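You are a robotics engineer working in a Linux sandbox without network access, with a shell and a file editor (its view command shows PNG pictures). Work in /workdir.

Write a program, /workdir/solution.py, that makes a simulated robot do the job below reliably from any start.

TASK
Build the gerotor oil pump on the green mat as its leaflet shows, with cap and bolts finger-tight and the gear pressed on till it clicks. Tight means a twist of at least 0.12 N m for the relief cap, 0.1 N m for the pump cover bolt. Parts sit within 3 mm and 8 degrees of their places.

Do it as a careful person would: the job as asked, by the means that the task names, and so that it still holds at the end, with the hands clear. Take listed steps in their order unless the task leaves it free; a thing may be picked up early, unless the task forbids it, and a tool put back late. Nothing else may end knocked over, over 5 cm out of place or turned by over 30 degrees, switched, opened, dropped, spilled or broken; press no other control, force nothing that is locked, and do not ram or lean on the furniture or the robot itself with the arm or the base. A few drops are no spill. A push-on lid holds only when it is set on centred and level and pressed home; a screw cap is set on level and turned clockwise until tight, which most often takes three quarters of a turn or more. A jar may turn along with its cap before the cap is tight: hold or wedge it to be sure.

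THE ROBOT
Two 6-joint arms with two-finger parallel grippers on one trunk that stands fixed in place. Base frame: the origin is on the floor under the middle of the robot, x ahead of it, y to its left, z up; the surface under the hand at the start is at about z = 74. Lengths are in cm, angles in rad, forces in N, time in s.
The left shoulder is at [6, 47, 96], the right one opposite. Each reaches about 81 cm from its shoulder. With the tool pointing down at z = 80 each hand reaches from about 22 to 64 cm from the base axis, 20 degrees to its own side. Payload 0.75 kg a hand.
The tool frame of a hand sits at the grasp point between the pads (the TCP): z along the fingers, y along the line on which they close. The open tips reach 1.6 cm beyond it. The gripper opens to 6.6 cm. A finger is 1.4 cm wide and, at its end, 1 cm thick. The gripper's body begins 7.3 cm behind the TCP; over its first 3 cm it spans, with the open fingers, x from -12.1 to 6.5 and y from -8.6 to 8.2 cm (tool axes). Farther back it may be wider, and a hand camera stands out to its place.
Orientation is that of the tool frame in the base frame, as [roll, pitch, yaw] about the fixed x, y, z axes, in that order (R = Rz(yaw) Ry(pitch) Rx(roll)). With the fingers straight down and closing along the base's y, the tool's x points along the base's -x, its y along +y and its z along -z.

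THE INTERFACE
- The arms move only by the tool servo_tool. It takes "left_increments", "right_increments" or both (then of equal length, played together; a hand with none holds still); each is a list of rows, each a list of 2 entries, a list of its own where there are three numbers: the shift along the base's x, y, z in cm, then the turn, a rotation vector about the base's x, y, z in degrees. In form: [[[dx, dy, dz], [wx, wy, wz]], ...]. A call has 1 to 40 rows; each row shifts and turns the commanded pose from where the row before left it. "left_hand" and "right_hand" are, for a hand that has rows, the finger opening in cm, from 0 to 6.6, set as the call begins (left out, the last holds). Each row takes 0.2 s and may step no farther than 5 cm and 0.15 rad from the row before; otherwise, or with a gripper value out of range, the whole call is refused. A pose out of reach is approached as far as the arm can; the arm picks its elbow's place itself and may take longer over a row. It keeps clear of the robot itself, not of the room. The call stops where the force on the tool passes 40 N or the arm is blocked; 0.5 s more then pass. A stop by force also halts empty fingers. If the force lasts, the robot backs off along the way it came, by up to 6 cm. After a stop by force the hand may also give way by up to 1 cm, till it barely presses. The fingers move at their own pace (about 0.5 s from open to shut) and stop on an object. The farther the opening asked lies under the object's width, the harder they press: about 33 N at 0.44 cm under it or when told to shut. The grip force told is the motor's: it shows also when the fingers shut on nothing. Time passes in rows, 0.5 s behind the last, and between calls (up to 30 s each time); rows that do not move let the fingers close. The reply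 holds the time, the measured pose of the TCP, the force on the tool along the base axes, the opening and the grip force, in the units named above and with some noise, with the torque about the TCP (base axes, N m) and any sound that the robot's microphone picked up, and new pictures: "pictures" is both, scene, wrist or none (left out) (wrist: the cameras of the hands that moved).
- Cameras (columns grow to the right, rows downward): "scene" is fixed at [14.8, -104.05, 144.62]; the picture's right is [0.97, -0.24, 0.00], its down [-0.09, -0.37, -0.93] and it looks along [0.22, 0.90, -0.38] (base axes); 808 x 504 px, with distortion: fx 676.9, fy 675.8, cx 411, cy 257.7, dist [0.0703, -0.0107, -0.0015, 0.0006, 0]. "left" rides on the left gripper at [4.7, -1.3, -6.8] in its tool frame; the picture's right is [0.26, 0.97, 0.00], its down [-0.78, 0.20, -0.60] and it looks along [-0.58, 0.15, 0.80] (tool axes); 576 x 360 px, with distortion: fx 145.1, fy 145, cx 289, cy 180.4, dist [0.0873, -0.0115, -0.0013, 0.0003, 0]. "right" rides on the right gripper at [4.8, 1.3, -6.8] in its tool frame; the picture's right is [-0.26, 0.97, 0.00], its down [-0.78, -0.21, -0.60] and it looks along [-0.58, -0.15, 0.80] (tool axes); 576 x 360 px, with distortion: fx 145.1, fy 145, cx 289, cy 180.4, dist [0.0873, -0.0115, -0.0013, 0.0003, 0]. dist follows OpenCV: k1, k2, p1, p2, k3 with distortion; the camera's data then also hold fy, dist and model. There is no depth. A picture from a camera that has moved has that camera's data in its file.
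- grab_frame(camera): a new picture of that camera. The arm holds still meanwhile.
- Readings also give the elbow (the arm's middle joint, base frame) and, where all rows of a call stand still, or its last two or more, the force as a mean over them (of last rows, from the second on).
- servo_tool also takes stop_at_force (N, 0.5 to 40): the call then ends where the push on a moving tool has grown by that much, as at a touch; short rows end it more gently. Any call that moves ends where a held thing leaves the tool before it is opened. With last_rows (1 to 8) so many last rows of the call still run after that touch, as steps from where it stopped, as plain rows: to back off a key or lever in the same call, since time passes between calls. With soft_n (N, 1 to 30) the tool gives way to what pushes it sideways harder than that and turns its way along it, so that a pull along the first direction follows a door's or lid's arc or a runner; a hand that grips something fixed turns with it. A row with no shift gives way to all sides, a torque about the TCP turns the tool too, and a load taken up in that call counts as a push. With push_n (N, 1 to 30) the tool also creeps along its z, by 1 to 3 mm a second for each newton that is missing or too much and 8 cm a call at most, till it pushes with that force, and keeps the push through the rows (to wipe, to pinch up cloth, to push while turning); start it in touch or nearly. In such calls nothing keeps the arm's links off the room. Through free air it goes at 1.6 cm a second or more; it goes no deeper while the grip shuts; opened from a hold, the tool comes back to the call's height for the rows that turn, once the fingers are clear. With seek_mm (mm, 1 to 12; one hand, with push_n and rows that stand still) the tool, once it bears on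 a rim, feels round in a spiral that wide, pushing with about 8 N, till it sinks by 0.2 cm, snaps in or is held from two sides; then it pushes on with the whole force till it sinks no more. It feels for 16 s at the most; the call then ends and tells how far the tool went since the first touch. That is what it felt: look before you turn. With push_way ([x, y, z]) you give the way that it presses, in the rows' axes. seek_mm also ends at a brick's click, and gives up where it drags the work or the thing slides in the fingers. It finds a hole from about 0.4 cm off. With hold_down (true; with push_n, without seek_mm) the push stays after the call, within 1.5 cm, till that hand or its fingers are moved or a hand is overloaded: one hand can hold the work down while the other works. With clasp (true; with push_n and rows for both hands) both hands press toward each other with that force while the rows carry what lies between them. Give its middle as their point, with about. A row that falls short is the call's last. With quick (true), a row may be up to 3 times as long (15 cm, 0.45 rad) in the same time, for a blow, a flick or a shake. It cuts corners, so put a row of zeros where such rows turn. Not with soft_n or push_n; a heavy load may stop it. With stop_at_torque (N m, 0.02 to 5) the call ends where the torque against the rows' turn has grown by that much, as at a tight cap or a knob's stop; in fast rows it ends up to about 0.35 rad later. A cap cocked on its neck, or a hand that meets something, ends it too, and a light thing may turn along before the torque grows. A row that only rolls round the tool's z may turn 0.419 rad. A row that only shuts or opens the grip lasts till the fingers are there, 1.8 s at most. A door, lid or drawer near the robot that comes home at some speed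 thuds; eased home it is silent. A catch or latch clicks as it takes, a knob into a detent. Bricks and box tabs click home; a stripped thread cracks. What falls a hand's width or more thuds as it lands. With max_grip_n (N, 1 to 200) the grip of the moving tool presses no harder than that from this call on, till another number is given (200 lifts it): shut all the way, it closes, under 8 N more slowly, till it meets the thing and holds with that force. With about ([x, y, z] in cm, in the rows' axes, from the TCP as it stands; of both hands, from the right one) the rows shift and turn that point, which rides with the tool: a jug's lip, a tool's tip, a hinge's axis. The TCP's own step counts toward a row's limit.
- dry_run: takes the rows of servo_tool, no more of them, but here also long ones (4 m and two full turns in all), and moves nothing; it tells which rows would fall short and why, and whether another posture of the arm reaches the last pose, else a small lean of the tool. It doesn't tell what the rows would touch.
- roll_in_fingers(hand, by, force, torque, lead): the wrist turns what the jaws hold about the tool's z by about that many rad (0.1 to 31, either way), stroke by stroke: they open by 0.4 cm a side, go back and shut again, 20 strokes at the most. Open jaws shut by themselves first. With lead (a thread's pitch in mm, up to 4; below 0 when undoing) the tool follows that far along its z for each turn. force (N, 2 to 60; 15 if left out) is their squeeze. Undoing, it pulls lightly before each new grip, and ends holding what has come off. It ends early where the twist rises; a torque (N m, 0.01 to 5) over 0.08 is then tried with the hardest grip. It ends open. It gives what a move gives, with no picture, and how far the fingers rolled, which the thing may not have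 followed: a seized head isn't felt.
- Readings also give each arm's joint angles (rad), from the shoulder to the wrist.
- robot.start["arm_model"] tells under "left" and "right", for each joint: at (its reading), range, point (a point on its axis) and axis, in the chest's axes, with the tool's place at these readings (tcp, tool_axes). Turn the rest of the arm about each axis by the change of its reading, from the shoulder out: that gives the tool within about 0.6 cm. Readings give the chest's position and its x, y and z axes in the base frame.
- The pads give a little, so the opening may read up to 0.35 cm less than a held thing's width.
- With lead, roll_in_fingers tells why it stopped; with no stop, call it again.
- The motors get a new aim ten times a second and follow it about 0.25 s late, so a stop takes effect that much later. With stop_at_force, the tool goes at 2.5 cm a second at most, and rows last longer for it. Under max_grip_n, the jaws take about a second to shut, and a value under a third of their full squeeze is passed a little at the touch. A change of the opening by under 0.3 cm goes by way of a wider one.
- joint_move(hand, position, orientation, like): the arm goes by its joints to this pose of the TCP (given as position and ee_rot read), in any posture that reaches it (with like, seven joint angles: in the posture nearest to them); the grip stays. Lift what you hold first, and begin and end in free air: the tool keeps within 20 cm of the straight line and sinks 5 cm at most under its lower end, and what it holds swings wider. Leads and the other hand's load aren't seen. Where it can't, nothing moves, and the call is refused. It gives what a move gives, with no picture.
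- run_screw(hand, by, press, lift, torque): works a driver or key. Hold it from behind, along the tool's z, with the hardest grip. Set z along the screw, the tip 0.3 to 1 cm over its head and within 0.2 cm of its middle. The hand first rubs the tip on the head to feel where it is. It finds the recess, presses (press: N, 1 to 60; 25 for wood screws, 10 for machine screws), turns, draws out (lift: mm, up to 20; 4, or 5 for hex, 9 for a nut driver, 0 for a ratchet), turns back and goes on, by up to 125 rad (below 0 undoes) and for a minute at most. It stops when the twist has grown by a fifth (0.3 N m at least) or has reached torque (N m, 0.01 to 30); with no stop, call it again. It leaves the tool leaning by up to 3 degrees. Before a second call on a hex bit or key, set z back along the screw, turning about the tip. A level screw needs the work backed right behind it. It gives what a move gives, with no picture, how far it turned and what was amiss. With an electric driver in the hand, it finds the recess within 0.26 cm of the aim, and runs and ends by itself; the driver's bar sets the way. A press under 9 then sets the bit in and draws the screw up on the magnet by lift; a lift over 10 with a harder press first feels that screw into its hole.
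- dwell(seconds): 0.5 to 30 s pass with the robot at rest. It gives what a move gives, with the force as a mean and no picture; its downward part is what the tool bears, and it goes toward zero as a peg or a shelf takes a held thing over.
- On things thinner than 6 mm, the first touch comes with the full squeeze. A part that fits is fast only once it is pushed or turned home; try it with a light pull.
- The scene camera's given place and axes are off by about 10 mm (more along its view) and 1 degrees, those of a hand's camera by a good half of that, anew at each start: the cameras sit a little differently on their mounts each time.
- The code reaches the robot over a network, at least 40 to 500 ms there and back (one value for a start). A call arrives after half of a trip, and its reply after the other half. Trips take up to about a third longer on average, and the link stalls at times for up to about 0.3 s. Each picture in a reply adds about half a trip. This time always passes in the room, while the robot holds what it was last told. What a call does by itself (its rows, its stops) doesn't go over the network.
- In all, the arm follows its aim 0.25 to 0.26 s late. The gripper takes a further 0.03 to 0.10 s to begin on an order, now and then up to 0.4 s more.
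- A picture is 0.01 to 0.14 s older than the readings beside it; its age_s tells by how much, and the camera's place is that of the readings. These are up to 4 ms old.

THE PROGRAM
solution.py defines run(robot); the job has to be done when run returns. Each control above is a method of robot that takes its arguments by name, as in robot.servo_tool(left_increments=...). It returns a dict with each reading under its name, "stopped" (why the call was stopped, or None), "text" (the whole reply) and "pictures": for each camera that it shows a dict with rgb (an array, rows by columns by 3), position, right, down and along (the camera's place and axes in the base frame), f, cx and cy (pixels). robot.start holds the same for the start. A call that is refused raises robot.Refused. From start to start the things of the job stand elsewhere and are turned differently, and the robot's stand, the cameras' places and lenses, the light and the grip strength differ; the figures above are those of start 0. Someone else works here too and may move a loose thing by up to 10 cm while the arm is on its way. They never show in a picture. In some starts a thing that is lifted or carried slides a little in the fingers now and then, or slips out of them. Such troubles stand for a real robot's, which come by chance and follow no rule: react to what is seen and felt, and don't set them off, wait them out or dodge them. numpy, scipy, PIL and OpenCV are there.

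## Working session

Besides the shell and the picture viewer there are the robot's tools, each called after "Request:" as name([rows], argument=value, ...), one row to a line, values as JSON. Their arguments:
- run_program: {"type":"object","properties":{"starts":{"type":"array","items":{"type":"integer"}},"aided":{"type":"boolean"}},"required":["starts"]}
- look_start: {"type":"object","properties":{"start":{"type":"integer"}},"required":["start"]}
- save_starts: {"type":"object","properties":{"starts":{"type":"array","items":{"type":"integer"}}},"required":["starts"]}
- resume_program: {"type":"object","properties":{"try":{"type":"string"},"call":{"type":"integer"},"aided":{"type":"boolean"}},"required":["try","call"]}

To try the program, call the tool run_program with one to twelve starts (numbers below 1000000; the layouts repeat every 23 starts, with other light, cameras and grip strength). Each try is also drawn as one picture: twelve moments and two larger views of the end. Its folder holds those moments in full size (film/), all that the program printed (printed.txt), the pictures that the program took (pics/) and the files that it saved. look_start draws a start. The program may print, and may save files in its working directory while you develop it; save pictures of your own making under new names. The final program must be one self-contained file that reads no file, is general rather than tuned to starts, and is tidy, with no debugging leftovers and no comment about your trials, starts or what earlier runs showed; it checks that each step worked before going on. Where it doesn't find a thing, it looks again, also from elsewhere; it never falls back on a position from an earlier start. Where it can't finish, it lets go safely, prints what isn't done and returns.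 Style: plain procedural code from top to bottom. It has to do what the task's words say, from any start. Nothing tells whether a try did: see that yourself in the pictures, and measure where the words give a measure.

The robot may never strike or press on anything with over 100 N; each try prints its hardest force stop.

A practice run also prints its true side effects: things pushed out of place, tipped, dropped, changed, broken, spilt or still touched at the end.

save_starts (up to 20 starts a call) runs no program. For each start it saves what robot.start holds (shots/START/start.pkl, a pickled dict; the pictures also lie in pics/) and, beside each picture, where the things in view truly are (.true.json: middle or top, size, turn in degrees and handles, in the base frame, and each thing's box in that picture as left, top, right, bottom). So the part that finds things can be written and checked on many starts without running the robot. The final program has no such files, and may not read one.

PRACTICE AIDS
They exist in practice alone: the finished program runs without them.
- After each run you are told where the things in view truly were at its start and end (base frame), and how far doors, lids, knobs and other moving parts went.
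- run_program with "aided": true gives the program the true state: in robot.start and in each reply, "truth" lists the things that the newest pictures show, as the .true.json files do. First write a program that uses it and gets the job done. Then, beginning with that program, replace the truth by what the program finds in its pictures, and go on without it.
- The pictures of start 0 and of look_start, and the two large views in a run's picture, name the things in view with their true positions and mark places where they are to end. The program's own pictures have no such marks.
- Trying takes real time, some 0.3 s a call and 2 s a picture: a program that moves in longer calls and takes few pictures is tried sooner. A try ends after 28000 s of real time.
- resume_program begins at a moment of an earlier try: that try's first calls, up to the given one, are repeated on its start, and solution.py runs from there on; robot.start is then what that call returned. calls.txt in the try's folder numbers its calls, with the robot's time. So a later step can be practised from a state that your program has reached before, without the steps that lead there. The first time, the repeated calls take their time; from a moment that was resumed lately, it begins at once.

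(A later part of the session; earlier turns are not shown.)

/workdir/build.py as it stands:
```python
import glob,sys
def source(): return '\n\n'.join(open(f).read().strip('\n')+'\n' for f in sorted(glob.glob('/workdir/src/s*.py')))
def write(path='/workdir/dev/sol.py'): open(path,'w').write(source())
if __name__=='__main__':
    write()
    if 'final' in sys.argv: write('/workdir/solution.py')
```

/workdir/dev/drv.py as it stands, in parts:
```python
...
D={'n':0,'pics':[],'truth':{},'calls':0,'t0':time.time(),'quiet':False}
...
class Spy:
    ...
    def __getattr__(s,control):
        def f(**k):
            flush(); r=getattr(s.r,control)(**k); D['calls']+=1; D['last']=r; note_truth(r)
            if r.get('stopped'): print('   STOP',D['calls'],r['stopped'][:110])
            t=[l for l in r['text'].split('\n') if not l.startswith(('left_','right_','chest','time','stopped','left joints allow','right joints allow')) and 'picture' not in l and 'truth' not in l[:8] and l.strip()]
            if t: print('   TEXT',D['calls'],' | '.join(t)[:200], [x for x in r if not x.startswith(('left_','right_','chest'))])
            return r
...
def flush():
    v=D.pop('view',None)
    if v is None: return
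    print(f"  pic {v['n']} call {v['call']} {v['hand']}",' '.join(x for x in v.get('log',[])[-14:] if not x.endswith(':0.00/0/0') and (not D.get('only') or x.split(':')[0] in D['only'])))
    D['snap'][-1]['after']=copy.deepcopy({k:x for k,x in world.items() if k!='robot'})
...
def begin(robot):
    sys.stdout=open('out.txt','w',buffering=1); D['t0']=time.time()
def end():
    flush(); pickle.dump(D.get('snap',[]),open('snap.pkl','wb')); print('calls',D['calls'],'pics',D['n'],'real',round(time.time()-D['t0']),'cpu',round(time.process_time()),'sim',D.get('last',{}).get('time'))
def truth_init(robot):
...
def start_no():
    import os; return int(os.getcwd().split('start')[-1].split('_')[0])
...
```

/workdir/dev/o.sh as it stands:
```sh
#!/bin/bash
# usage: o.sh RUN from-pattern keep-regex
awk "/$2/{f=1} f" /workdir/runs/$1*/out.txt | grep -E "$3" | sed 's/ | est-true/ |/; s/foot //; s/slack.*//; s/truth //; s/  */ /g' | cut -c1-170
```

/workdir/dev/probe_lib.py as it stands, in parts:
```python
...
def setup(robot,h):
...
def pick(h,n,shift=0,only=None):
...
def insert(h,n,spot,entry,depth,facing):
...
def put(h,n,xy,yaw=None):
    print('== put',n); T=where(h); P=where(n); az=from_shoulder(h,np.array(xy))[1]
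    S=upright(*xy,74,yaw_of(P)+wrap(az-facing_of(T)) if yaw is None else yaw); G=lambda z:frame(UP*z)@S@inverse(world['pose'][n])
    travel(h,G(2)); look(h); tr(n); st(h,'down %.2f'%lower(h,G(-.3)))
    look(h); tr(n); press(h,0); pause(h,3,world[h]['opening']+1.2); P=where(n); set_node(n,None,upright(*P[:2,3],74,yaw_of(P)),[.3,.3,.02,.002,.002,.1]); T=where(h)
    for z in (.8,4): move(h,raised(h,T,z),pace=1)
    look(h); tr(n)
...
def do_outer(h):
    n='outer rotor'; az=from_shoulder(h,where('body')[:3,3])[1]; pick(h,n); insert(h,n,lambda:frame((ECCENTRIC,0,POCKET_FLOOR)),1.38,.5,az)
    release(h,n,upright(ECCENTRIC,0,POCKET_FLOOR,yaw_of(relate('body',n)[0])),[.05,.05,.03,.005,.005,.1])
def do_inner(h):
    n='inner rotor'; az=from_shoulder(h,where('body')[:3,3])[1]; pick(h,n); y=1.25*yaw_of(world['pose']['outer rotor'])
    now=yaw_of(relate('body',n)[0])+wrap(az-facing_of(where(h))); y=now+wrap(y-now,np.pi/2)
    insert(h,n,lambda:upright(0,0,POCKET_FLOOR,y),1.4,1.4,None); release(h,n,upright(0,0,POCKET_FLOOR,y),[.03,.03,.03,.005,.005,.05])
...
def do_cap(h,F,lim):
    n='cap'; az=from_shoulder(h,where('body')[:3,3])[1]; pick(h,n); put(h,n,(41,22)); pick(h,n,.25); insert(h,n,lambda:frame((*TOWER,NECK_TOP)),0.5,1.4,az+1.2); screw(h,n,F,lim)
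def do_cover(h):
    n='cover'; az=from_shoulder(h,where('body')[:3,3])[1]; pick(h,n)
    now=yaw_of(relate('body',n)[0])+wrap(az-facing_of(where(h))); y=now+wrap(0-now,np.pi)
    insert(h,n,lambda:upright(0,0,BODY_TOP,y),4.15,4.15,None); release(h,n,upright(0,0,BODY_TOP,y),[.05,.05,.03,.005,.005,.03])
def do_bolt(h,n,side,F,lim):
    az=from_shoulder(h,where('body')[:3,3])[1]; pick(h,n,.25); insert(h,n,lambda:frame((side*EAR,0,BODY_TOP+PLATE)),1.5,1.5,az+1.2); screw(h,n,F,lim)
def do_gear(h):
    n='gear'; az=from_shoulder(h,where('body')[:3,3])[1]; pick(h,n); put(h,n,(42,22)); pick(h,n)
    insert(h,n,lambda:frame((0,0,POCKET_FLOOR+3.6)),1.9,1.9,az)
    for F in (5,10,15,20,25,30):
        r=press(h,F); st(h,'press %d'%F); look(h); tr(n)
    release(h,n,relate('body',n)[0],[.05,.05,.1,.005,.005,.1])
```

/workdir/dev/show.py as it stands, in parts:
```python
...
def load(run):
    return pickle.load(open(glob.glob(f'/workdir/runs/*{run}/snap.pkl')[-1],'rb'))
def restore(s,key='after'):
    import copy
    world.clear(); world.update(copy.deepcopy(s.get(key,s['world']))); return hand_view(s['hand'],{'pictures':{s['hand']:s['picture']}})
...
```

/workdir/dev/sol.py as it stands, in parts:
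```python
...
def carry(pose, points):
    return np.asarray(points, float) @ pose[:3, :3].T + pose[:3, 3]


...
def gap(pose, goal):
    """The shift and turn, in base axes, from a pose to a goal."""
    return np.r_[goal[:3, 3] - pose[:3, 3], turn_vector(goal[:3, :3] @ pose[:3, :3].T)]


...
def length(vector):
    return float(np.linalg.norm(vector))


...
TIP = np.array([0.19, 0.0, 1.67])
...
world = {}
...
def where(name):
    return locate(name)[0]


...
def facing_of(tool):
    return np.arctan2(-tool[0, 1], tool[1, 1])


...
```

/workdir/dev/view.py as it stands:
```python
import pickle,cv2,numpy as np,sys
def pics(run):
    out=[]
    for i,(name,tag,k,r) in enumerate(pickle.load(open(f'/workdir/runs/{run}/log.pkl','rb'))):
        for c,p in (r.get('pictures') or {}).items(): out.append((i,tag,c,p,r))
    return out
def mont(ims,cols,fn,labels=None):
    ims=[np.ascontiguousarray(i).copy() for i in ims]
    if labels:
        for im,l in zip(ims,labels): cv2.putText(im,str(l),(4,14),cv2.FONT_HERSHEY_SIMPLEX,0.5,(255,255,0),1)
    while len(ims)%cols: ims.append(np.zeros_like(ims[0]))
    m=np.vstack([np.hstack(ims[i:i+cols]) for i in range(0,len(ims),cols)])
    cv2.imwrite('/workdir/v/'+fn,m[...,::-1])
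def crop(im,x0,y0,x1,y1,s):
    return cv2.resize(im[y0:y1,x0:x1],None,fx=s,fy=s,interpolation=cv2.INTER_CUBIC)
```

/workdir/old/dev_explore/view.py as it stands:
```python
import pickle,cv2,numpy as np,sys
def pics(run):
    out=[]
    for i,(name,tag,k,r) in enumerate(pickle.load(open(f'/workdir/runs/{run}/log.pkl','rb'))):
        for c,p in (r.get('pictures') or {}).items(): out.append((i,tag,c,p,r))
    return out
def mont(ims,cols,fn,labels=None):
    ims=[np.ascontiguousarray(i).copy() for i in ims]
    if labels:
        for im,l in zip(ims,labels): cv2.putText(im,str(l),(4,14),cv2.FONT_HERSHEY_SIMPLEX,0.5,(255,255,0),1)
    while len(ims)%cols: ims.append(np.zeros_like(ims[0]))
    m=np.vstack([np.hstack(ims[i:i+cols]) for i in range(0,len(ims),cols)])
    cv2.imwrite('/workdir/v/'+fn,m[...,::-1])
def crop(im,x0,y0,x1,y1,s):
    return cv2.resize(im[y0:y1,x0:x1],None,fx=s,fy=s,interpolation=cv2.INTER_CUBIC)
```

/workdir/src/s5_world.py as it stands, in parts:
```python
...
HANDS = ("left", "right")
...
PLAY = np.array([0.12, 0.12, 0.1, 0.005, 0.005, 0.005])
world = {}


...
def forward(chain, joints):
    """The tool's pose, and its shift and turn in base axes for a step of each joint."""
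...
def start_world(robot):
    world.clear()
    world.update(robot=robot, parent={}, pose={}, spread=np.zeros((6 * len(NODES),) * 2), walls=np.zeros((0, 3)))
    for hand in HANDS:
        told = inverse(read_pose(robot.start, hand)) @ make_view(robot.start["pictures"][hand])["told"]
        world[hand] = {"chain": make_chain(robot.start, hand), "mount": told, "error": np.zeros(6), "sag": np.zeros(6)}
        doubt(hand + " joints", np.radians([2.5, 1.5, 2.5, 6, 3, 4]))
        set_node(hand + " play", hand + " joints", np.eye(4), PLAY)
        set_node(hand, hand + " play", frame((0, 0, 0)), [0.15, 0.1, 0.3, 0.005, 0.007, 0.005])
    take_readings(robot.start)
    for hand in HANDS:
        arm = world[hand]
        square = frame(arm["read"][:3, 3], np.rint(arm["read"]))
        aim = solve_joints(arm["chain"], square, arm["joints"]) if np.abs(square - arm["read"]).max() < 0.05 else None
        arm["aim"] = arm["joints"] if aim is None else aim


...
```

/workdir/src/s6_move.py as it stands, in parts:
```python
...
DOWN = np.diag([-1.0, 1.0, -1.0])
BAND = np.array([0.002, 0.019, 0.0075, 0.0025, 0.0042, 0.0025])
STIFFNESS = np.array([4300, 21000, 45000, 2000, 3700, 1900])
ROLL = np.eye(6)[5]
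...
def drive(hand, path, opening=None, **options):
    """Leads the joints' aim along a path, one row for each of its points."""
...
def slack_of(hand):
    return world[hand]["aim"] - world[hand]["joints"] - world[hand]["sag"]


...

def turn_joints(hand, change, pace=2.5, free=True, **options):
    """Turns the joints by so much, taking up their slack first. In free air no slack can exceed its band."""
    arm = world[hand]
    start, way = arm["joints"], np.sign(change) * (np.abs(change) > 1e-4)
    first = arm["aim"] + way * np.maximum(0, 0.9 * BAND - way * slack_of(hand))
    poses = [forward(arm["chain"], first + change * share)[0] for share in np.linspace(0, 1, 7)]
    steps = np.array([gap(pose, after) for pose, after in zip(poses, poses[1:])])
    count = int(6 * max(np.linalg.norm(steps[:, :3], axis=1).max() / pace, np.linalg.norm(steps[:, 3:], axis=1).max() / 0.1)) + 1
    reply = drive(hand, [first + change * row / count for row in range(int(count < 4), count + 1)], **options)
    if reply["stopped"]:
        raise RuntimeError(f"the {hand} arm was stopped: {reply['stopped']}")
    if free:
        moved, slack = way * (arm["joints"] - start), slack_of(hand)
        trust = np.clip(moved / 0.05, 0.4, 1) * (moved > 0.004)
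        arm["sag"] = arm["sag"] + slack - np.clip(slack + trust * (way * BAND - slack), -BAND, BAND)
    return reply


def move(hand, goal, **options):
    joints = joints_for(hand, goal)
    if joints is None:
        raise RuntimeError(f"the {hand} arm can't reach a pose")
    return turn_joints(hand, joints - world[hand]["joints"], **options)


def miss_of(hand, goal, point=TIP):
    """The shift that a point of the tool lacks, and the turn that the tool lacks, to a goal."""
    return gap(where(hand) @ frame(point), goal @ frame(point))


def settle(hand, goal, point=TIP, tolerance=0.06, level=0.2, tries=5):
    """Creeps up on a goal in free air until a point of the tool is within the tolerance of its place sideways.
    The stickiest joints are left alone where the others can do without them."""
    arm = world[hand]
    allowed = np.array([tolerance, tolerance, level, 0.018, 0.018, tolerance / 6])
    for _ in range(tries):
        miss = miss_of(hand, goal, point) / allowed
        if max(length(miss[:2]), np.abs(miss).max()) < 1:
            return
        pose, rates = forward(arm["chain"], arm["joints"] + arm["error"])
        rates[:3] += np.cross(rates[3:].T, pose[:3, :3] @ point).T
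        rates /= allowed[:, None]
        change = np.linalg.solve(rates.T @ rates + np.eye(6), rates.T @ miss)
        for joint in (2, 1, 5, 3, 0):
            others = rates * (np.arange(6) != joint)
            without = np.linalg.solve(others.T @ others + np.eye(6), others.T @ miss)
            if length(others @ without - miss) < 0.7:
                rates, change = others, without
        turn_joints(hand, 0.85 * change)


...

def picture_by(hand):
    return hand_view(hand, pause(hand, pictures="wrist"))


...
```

```bash
cd /workdir/dev && python3 - <<'EOF'
from show import *
np.set_printoptions(suppress=True,precision=3,linewidth=200)
S=load('015_start75')
for s in S[2:6]:
    restore(s); a=world['left']; print(s['call'],carry(where('left'),TIP),a['joints'],(a['aim']-a['joints'])*1e3,a['sag']*1e3, np.degrees(facing_of(where('left'))))
print(world['left']['chain']['range'], np.degrees(a['error']))
EOF
python3 show.py 015_start75 3,4 wn; sed -n 14,26p ../runs/015_start75/calls.txt | tr '\n' ';';  ../dev/o.sh 015_start98 "== pick inner" "==|STOP|Error|lift|shut|down|TEXT|truth" | head -12; tail -4 ../runs/015_start98/out.txt;  tail -4 ../runs/015_start75/out.txt
```

```text
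14 [46.881  9.475 80.995] [ 0.749  0.886  0.948 -0.024  1.32   0.402] [-3.281  6.099 -2.303  2.039 -5.243 -4.789] [ -1.412 -12.22   -8.357  -0.332  -3.172  -2.366] -20.015359061998502
16 [46.717  9.429 77.364] [ 0.749  0.937  0.976 -0.017  1.245  0.386] [  1.449   9.787 -11.136  -4.254  -1.964   4.849] [ -0.815  -8.074 -14.647  -2.744   2.853   1.944] -20.742075628884365
24 [47.345  8.922 77.651] [ 0.749  0.938  0.965 -0.021  1.224  0.392] [  1.123 -20.82   -9.396  -2.654  -0.455   1.401] [  1.242 -20.799 -14.647  -3.327  -4.686   1.769] -20.520425904608437
26 [47.331  8.936 77.665] [ 0.749  0.937  0.966 -0.021  1.223  0.392] [  1.132 -20.037 -10.592  -2.651  -0.042   1.401] [  1.242 -20.799 -14.647  -3.327  -4.686   1.769] -20.52217653175082
[[-3.054  3.054]
 [-1.815  1.222]
 [ 0.035  3.107]
 [-3.054  3.054]
 [-1.833  2.199]
 [-3.054  3.054]] [-0.362 -0.378  0.799  1.296 -1.095 -0.568]
14 24.7 s servo_tool;15 27.0 s servo_tool;16 27.9 s servo_tool;17 29.5 s servo_tool;18 30.4 s servo_tool;19 31.5 s servo_tool;20 32.5 s servo_tool;21 33.4 s servo_tool;22 34.7 s servo_tool;23 36.0 s servo_tool;24 37.0 s servo_tool;25 39.1 s servo_tool;26 40.0 s servo_tool;== pick inner rotor
 inner rotor [32.5, 25.1, 78.2] yaw -65.0 tilt 0 [74.9, 81.5] | [ 0.01 0.02 -0. ] yaw 0.8 lean 0.0 
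 shut tip [32.66 25.11 78.06] Fz -0.1 p -0.0 tw 0.041 lag -3 w 1.09
 lift miss [-0.02 -0.03 0.29]
 lift miss [-0.12 0.05 -0.02]
 lift miss [-0.05 0.16 -0.2 ]
 lift tip [32.72 24.95 81.75] Fz -9.6 p 0.0 tw -0.066 lag 2 w 1.09
 inner rotor [32.6, 25.0, 82.0] yaw -65.0 tilt 1 [78.7, 85.3] | [ 0.09 0.04 -0.02] yaw 0.5 lean 0.7 
== insert inner rotor
 STOP 79 stopped in row 12 (left hand): the held thing left the tool; the commanded pose is now the measured one
 if s==98: do_outer(h); do_inner(h); do_cover(h); do_gear(h); do_bolt(h,'bolt 1',1,6,.1)
 raise RuntimeError(f"the {hand} arm was stopped: {reply['stopped']}")
  File "/workdir/dev/sol.py", line 711, in turn_joints
    raise RuntimeError(f"the {hand} arm was stopped: {reply['stopped']}")
RuntimeError: the left arm was stopped: stopped in row 12 (left hand): the held thing left the tool; the commanded pose is now the measured one
calls 79 pics 17 real 102 cpu 10 sim 117.2
  File "/workdir/dev/sol.py", line 722, in move
    raise RuntimeError(f"the {hand} arm can't reach a pose")
RuntimeError: the left arm can't reach a pose
calls 129 pics 32 real 174 cpu 20 sim 190.5
```

View /workdir/v/a.png

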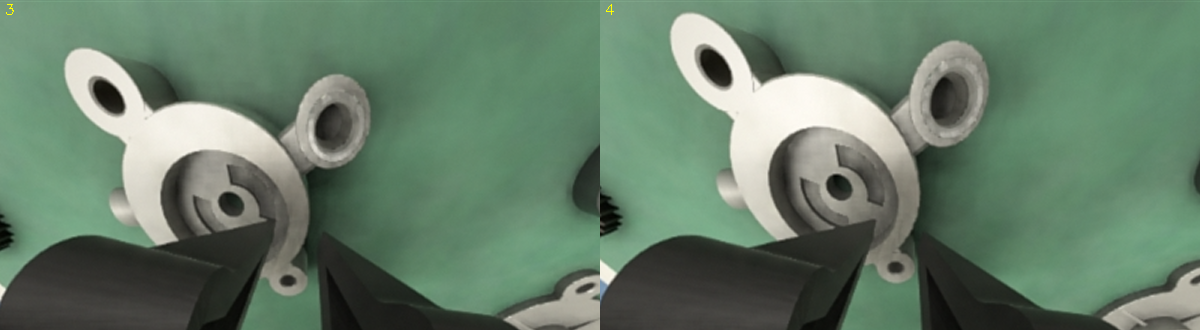

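```bash
cd /workdir/dev && sed -n '/shut/,/pic 6/p' ../runs/015_start98/out.txt | head -12 | cut -c1-180; sed -n 26,34p ../runs/015_start98/calls.txt | tr '\n' ';'; sed -n 72,80p ../runs/015_start98/calls.txt | tr '\n' ';'; ls ../runs/015_start98/film ../runs/015_start98/pics | head -30 | tr '\n' ' '; python3 - <<'EOF'
from show import *
S=load('015_start98'); print([(s['call'],s['world']['left']['opening']) for s in S])
EOF
python3 show.py 015_start98 5,6,15,16 wn
```

```text
   shut tip [46.04 26.47 74.46] Fz -0.3 p 0.0 tw -0.009 lag 2 w 5.47
   in hand outer rotor [-0.15 -0.    2.12] axis [ 0.01  0.   -1.  ]
  pic 5 call 28 left body:0.10/9/0 cover:0.76/123/0 outer rotor:0.67/237/1
   lift miss [ 0.15 -0.02  0.14]
   lift miss [ 0.16 -0.21  0.28]
   lift miss [-0.13 -0.05 -0.23]
   lift tip [46.16 26.52 78.19] Fz -5.6 p 0.0 tw -0.004 lag 1 w 5.61
   STOP 32 stopped in row 1 (left hand): the held thing left the tool; the commanded pose is now the measured one
   in hand outer rotor [-0.15  0.    2.12] axis [ 0.01  0.   -1.  ]
   truth outer rotor [47.0, 26.3, 74.7] yaw -67.0 tilt 0 foot [74.0, 75.4] | est-true [-0.52  0.03  3.84] yaw -0.5 lean 0.5 
== insert outer rotor
  pic 6 call 32 left body:0.72/274/0 outer rotor:0.13/126/0
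26 40.8 s servo_tool;27 42.7 s servo_tool;28 43.7 s servo_tool;29 45.5 s servo_tool;30 46.8 s servo_tool;31 48.6 s servo_tool;32 49.8 s servo_tool;33 51.4 s servo_tool;34 54.2 s servo_tool;72 106.0 s servo_tool;73 106.9 s servo_tool;74 108.7 s servo_tool;75 110.1 s servo_tool;76 111.5 s servo_tool;77 112.4 s servo_tool;78 114.2 s servo_tool;79 117.2 s servo_tool;../runs/015_start98/film: 00_0s.png 01_13s.png 02_26s.png 03_31s.png 04_43s.png 05_54s.png 06_66s.png 07_79s.png 08_92s.png 09_98s.png 10_110s.png 11_117s.png  ../runs/015_start98/pics: 000_left.json 000_left.png 000_right.json 000_right.png 000_scene.json 000_scene.png 004_left.json 004_left.png 006_left.json 006_left.png 009_left.json 009_left.png 011_left.json 011_left.png 014_left.json [(9, 6.59), (11, 6.59), (14, 6.59), (16, 6.59), (26, 6.59), (28, 5.47), (32, 0.0), (36, 0.0), (43, 0.0), (49, 0.0), (52, 0.0), (57, 1.21), (60, 2.5), (62, 2.5), (71, 2.5), (73, 1.09), (77, 1.09)]
```

View /workdir/v/a.png

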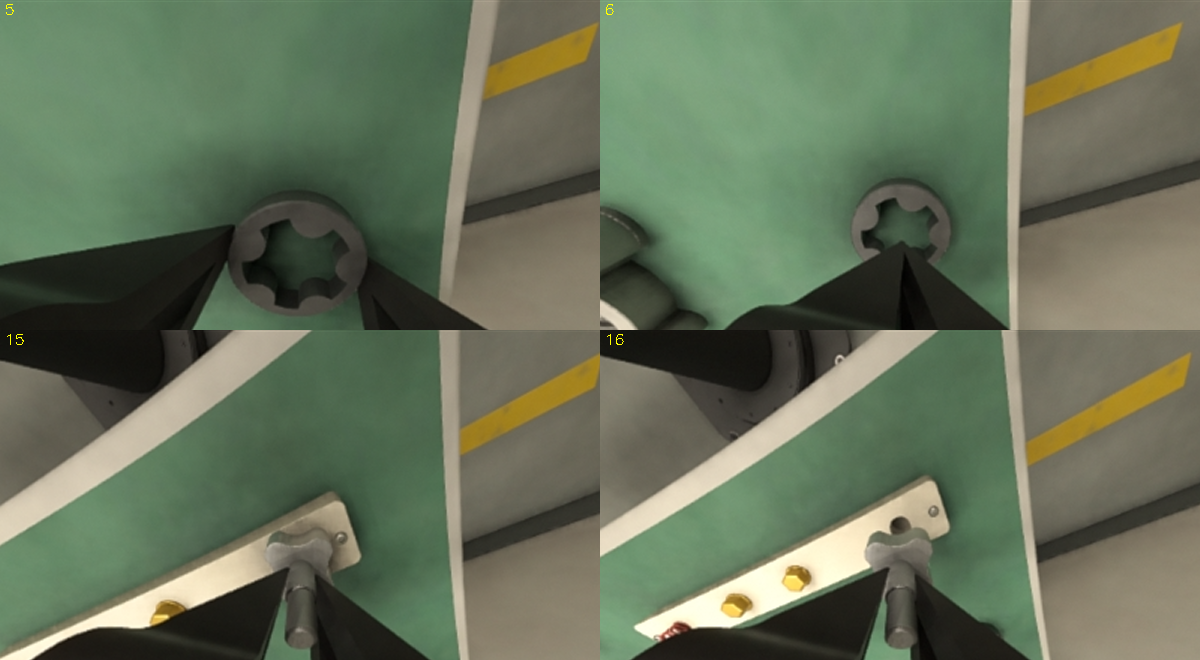

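```bash
cd /workdir
python3 - <<'EOF'
p='/workdir/src/s6_move.py'; s=open(p).read()
a=s.index('def turn_joints'); b=s.index('def move(')
s=s[:a]+'''def turn_joints(hand, change, pace=2.5, free=True, **options):
    """Turns the joints by so much, taking up their slack first. A move in free air shows where their bands end."""
    arm = world[hand]
    start, way = arm["joints"], np.sign(change) * (np.abs(change) > 1e-4)
    first = arm["aim"] + way * np.maximum(0, 0.9 * arm["band"] - way * slack_of(hand))
    poses = [forward(arm["chain"], first + change * share)[0] for share in np.linspace(0, 1, 7)]
    steps = np.array([gap(pose, after) for pose, after in zip(poses, poses[1:])])
    count = int(6 * max(np.linalg.norm(steps[:, :3], axis=1).max() / pace, np.linalg.norm(steps[:, 3:], axis=1).max() / 0.1)) + 1
    reply = drive(hand, [first + change * row / count for row in range(int(count < 4), count + 1)], **options)
    if reply["stopped"]:
        raise RuntimeError(f"the {hand} arm was stopped: {reply['stopped']}")
    if free:
        moved, slack, band = way * (arm["joints"] - start), slack_of(hand), arm["band"]
        trust = np.clip(moved / 0.05, 0.4, 1) * (moved > 0.004)
        surprise = slack - np.clip(slack + trust * (way * band - slack), -band, band)
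        if np.abs(change).max() < 0.08:
            arm["band"] = np.clip(band + way * surprise / 2, 0.85 * BAND, 1.45 * BAND)
        arm["sag"] = arm["sag"] + surprise - way * (arm["band"] - band)
    return reply


'''+s[b:]
a=s.index('def settle'); b=s.index('def picture_by')
s=s[:a]+'''def rates_at(hand, point=TIP):
    """The shift of a point of the tool, and the tool's turn, for a step of each joint."""
    pose, rates = forward(world[hand]["chain"], world[hand]["joints"] + world[hand]["error"])
    rates[:3] += np.cross(rates[3:].T, pose[:3, :3] @ point).T
    return rates


def settle(hand, goal, point=TIP, tolerance=0.06, level=0.3, tries=5):
    """Creeps up on a goal in free air until a point of the tool is within the tolerance of its place sideways.
    The stickiest joints are left alone where the others can do without them, and the shoulder comes from above."""
    allowed = np.array([tolerance, tolerance, level, 0.022, 0.022, tolerance / 6])
    for _ in range(tries):
        miss = miss_of(hand, goal, point) / allowed
        if max(length(miss[:2]), np.abs(miss).max()) < 1:
            return
        rates = rates_at(hand, point) / allowed[:, None]
        change = np.linalg.solve(rates.T @ rates + np.eye(6), rates.T @ miss)
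        for joint in (1, 2, 5, 3, 0):
            others = rates * (np.arange(6) != joint)
            without = np.linalg.solve(others.T @ others + np.eye(6), others.T @ miss)
            if length(others @ without - miss) < 0.75:
                rates, change = others, without
        if change[1] < -1e-4:
            turn_joints(hand, change + np.array([0, -0.025, 0, 0, 0.025, 0]))
            move(hand, goal, pace=0.6)
        else:
            turn_joints(hand, 0.85 * change)


def pressure(hand):
    """With how many newtons the hand presses down, by how far its aim lies beyond the dead bands."""
    rates, slack, band = rates_at(hand)[2], slack_of(hand), world[hand]["band"]
    return -rates @ (slack - np.clip(slack, -band, band)) / (rates ** 2 / STIFFNESS).sum()


def pressing_aim(hand, force):
    """The aim at which the hand, where it stands, presses straight down with this force."""
    arm, rates = world[hand], rates_at(hand)[2]
    return arm["joints"] + arm["sag"] - force * rates / STIFFNESS - np.sign(force * rates) * arm["band"] * (np.abs(rates) > 12)


def press(hand, force):
    return drive(hand, np.linspace(world[hand]["aim"], pressing_aim(hand, force), 3 + int(force / 4))[1:])


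def lower(hand, goal, point=TIP, force=4.0):
    """Goes down to a goal in short steps, or till it presses with this force. Tells how far it stays above the goal."""
    for _ in range(20):
        miss = miss_of(hand, goal, point)
        if miss[2] > -0.08 or pressure(hand) > force:
            break
        step = np.r_[0.8 * miss[:2], max(miss[2], -0.55), 0.3 * miss[3:5], 0.7 * miss[5]]
        turn_joints(hand, np.linalg.solve(rates_at(hand, point), step), pace=0.3, free=False)
    return -miss_of(hand, goal, point)[2]


'''+s[b:]
open(p,'w').write(s)
p='/workdir/src/s5_world.py'; s=open(p).read()
s=s.replace('''"sag": np.zeros(6)}''','''"sag": np.zeros(6), "band": BAND}''')
s=s.replace('''world = {}
''','''BAND = np.array([0.002, 0.02, 0.0075, 0.0025, 0.0042, 0.0025])
world = {}
''')
open(p,'w').write(s)
p='/workdir/src/s6_move.py'; s=open(p).read()
s=s.replace('''BAND = np.array([0.002, 0.019, 0.0075, 0.0025, 0.0042, 0.0025])
''','')
open(p,'w').write(s)
p='/workdir/dev/drv.py'; s=open(p).read()
s=s.replace('''            if r.get('stopped'): print''','''            D.setdefault('moves',[]).append((D['calls'],r.get('time'),{x:v for x,v in k.items() if 'incre' not in x},{h:(world[h]['aim'].copy(),world[h]['joints'].copy(),world[h]['sag'].copy(),world[h]['band'].copy(),r.get(h+'_force'),r.get(h+'_gripper_width'),r.get(h+'_gripper_force')) for h in HANDS}))
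            if r.get('stopped'): print''')
s=s.replace('''    flush(); pickle.dump(D.get('snap',[]),open('snap.pkl','wb'));''','''    flush(); pickle.dump(D.get('snap',[]),open('snap.pkl','wb')); pickle.dump(D.get('moves',[]),open('moves.pkl','wb'));''')
open(p,'w').write(s)
p='/workdir/dev/probe_lib.py'; s=open(p).read()
s=s.replace("put(h,n,(41,22))","put(h,n,(43,18))").replace("put(h,n,(42,22))","put(h,n,(45,20))").replace("az+1.2","az+1.0")
s=s.replace("def do_bolt(h,n,side,F,lim):","def do_bolt(h,n,side,F,lim):")
open(p,'w').write(s)
EOF
cat > solution.py <<'EOF'
import sys; sys.path.insert(0,'/workdir/dev')
from probe_lib import *
def run(robot):
    begin(robot)
    try:
        h='left'; setup(robot,h); s=start_no()
        if s==29: do_cap(h,6,.1)
        if s==6: do_outer(h); do_inner(h); do_cover(h); do_gear(h); do_bolt(h,'bolt 1',-1,6,.1)
        if s==75:
            pick(h,'body'); put(h,'body',(44,13)); pick(h,'body'); put(h,'body',(43,8)); do_cover(h); do_bolt(h,'bolt 1',-1,1,.06)
    except Exception: traceback.print_exc(file=sys.stdout)
    finally: end()
EOF
python3 build.py; cd dev && python3 -c "import probe_lib"
```

```text
(no output)
```

Request:
run_program(starts=[29,6,75], aided=true)

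```text
start 29: the program ran to its end; ended at 189 s after 138 calls; force stops 0; side effects: none; picture: runs/016_start29/film.png
truly, at the start (base frame, cm): pump body middle [45.1, 7.1, 76.0], turned 30.0 degrees; outer rotor middle [46.3, 26.2, 74.7], turned -68.0 degrees; inner rotor with shaft middle [32.5, 25.1, 78.2], turned -65.0 degrees; pump cover middle [59.0, 27.4, 75.0], turned 179.0 degrees; brass relief plunger middle [30.6, -6.2, 74.8], turned -97.0 degrees; red relief spring middle [32.5, 5.6, 76.1], turned -90.0 degrees; pump cover bolt middle [32.5, 17.1, 75.8], turned -90.0 degrees; pump cover bolt middle [32.5, 11.6, 75.8], turned -90.0 degrees; relief cap middle [36.9, -11.1, 74.9], turned -17.0 degrees; drive gear middle [45.5, -9.2, 74.9], turned 98.0 degrees; fuel injector middle [37.8, -17.2, 78.3], turned -90.0 degrees; fuel injector middle [37.8, -22.2, 78.3], turned -90.0 degrees; injector grommet middle [31.0, -16.7, 74.7], turned -90.0 degrees; injector grommet middle [31.0, -21.7, 74.7], turned -90.0 degrees; fuel injector middle [37.8, -27.2, 78.3], turned -90.0 degrees; injector grommet middle [31.0, -26.7, 74.7], turned -90.0 degrees
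truly, at the end (base frame, cm): pump body middle [45.0, 7.4, 76.0], turned 30.0 degrees; outer rotor middle [46.3, 26.2, 74.7], turned -68.0 degrees; inner rotor with shaft middle [32.5, 25.1, 78.2], turned -65.0 degrees; pump cover middle [59.0, 27.4, 75.0], turned 179.0 degrees; brass relief plunger middle [30.6, -6.2, 74.8], turned -97.0 degrees; red relief spring middle [32.5, 5.6, 76.1], turned -90.0 degrees; pump cover bolt middle [32.5, 17.1, 75.8], turned -90.0 degrees; pump cover bolt middle [32.5, 11.6, 75.8], turned -90.0 degrees; relief cap middle [42.6, 11.5, 78.6], turned 50.0 degrees; drive gear middle [45.5, -9.2, 74.9], turned 98.0 degrees; fuel injector middle [37.8, -17.2, 78.3], turned -90.0 degrees; fuel injector middle [37.8, -32.2, 78.3], turned -90.0 degrees; rail spacer middle [31.0, -37.2, 76.0], turned -90.0 degrees; fuel injector middle [37.8, -27.2, 78.3], turned -90.0 degrees; rail spacer middle [31.0, -42.4, 76.0], turned -90.0 degrees; injector grommet middle [31.0, -16.7, 74.7], turned -90.0 degrees

start 6: the program ran to its end; ended at 486 s after 285 calls; force stops 2, the hardest at 41 N; side effects: none; picture: runs/016_start6/film.png
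truly, at the start (base frame, cm): pump body middle [45.1, 7.0, 76.0], turned 30.0 degrees; outer rotor middle [46.3, 26.2, 74.7], turned -68.0 degrees; inner rotor with shaft middle [32.5, 25.1, 78.2], turned -65.0 degrees; pump cover middle [59.0, 27.4, 75.0], turned 179.0 degrees; brass relief plunger middle [30.6, -6.2, 74.8], turned -97.0 degrees; red relief spring middle [32.5, 5.5, 76.1], turned -90.0 degrees; pump cover bolt middle [32.5, 17.0, 75.8], turned -90.0 degrees; pump cover bolt middle [32.5, 11.5, 75.8], turned -90.0 degrees; relief cap middle [36.9, -11.1, 74.9], turned -17.0 degrees; drive gear middle [45.5, -9.2, 74.9], turned 98.0 degrees; fuel injector middle [37.8, -17.2, 78.3], turned -90.0 degrees; fuel injector middle [37.8, -22.2, 78.3], turned -90.0 degrees; injector grommet middle [31.0, -16.8, 74.7], turned -90.0 degrees; injector grommet middle [31.0, -21.8, 74.7], turned -90.0 degrees; fuel injector middle [37.8, -27.2, 78.3], turned -90.0 degrees; injector grommet middle [31.0, -26.8, 74.7], turned -90.0 degrees
truly, at the end (base frame, cm): pump body middle [45.1, 7.1, 76.0], turned 28.0 degrees; inner rotor with shaft middle [45.6, 6.2, 77.6], turned -112.0 degrees; pump cover middle [45.6, 6.2, 77.8], turned -152.0 degrees; brass relief plunger middle [30.6, -6.2, 74.8], turned -97.0 degrees; red relief spring middle [32.5, 5.5, 76.1], turned -90.0 degrees; pump cover bolt middle [41.3, 3.8, 78.0], turned 179.0 degrees; pump cover bolt middle [32.5, 11.5, 75.8], turned -90.0 degrees; relief cap middle [36.9, -11.1, 74.9], turned -17.0 degrees; drive gear middle [45.6, 6.2, 79.8], turned 107.0 degrees; fuel injector middle [37.8, -17.2, 78.3], turned -90.0 degrees; injector grommet middle [31.0, -16.8, 74.7], turned -90.0 degrees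; fuel injector middle [37.8, -22.2, 78.3], turned -90.0 degrees; injector grommet middle [31.0, -21.8, 74.7], turned -90.0 degrees; fuel injector middle [37.8, -32.2, 78.3], turned -90.0 degrees; rail spacer middle [31.0, -37.3, 76.0], turned -90.0 degrees; fuel injector middle [37.8, -27.2, 78.3], turned -90.0 degrees

start 75: the program ran to its end; ended at 385 s after 227 calls; force stops 0; side effects: none; picture: runs/016_start75/film.png
truly, at the start (base frame, cm): pump body middle [45.1, 7.0, 76.0], turned 30.0 degrees; outer rotor middle [46.3, 26.2, 74.7], turned -68.0 degrees; inner rotor with shaft middle [32.5, 25.1, 78.2], turned -65.0 degrees; pump cover middle [59.0, 27.4, 75.0], turned 179.0 degrees; brass relief plunger middle [30.6, -6.2, 74.8], turned -97.0 degrees; red relief spring middle [32.5, 5.5, 76.1], turned -90.0 degrees; pump cover bolt middle [32.5, 17.0, 75.8], turned -90.0 degrees; pump cover bolt middle [32.5, 11.5, 75.8], turned -90.0 degrees; relief cap middle [36.9, -11.1, 74.9], turned -17.0 degrees; drive gear middle [45.5, -9.2, 74.9], turned 98.0 degrees; fuel injector middle [37.8, -17.2, 78.3], turned -90.0 degrees; fuel injector middle [37.8, -22.2, 78.3], turned -90.0 degrees; injector grommet middle [31.0, -16.8, 74.7], turned -90.0 degrees; injector grommet middle [31.0, -21.8, 74.7], turned -90.0 degrees; fuel injector middle [37.8, -27.2, 78.3], turned -90.0 degrees; injector grommet middle [31.0, -26.8, 74.7], turned -90.0 degrees
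truly, at the end (base frame, cm): pump body middle [41.3, 8.9, 76.0], turned -30.0 degrees; outer rotor middle [46.3, 26.2, 74.7], turned -68.0 degrees; inner rotor with shaft middle [32.5, 25.1, 78.2], turned -65.0 degrees; pump cover middle [59.0, 27.4, 75.0], turned 179.0 degrees; red relief spring middle [32.5, 5.5, 76.1], turned -90.0 degrees; pump cover bolt middle [36.5, 10.5, 77.3], turned -65.0 degrees; pump cover bolt middle [32.5, 11.5, 75.8], turned -90.0 degrees; relief cap middle [36.9, -11.1, 74.9], turned -17.0 degrees; drive gear middle [45.5, -9.2, 74.9], turned 98.0 degrees; fuel injector middle [37.8, -17.2, 78.3], turned -90.0 degrees; injector grommet middle [31.0, -16.8, 74.7], turned -90.0 degrees; fuel injector middle [37.8, -32.2, 78.3], turned -90.0 degrees; rail spacer middle [31.0, -37.3, 76.0], turned -90.0 degrees; fuel injector middle [37.8, -27.2, 78.3], turned -90.0 degrees; rail spacer middle [31.0, -42.5, 76.0], turned -90.0 degrees; brass pressure sensor middle [38.5, -37.6, 77.8], turned -90.0 degrees
```

```bash
cd /workdir; ls; ls runs | tail -8; cat dev/o.sh; wc -l src/*.py dev/probe_lib.py dev/drv.py; cat solution.py
```

```text
build.py
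dev
old
pics
runs
shots
solution.py
src
start0
tools_show.py
v
014_start35
014_start39
015_start29
015_start75
015_start98
016_start29
016_start6
016_start75
#!/bin/bash
# usage: o.sh RUN from-pattern keep-regex
awk "/$2/{f=1} f" /workdir/runs/$1*/out.txt | grep -E "$3" | sed 's/ | est-true/ |/; s/foot //; s/slack.*//; s/truth //; s/  */ /g' | cut -c1-170
   78 src/s1_geom.py
  107 src/s2_shape.py
   84 src/s3_parts.py
  169 src/s4_fit.py
  191 src/s5_world.py
  160 src/s6_move.py
   98 src/s7_plan.py
  116 dev/probe_lib.py
   86 dev/drv.py
 1089 total
import sys; sys.path.insert(0,'/workdir/dev')
from probe_lib import *
def run(robot):
    begin(robot)
    try:
        h='left'; setup(robot,h); s=start_no()
        if s==29: do_cap(h,6,.1)
        if s==6: do_outer(h); do_inner(h); do_cover(h); do_gear(h); do_bolt(h,'bolt 1',-1,6,.1)
        if s==75:
            pick(h,'body'); put(h,'body',(44,13)); pick(h,'body'); put(h,'body',(43,8)); do_cover(h); do_bolt(h,'bolt 1',-1,1,.06)
    except Exception: traceback.print_exc(file=sys.stdout)
    finally: end()
```

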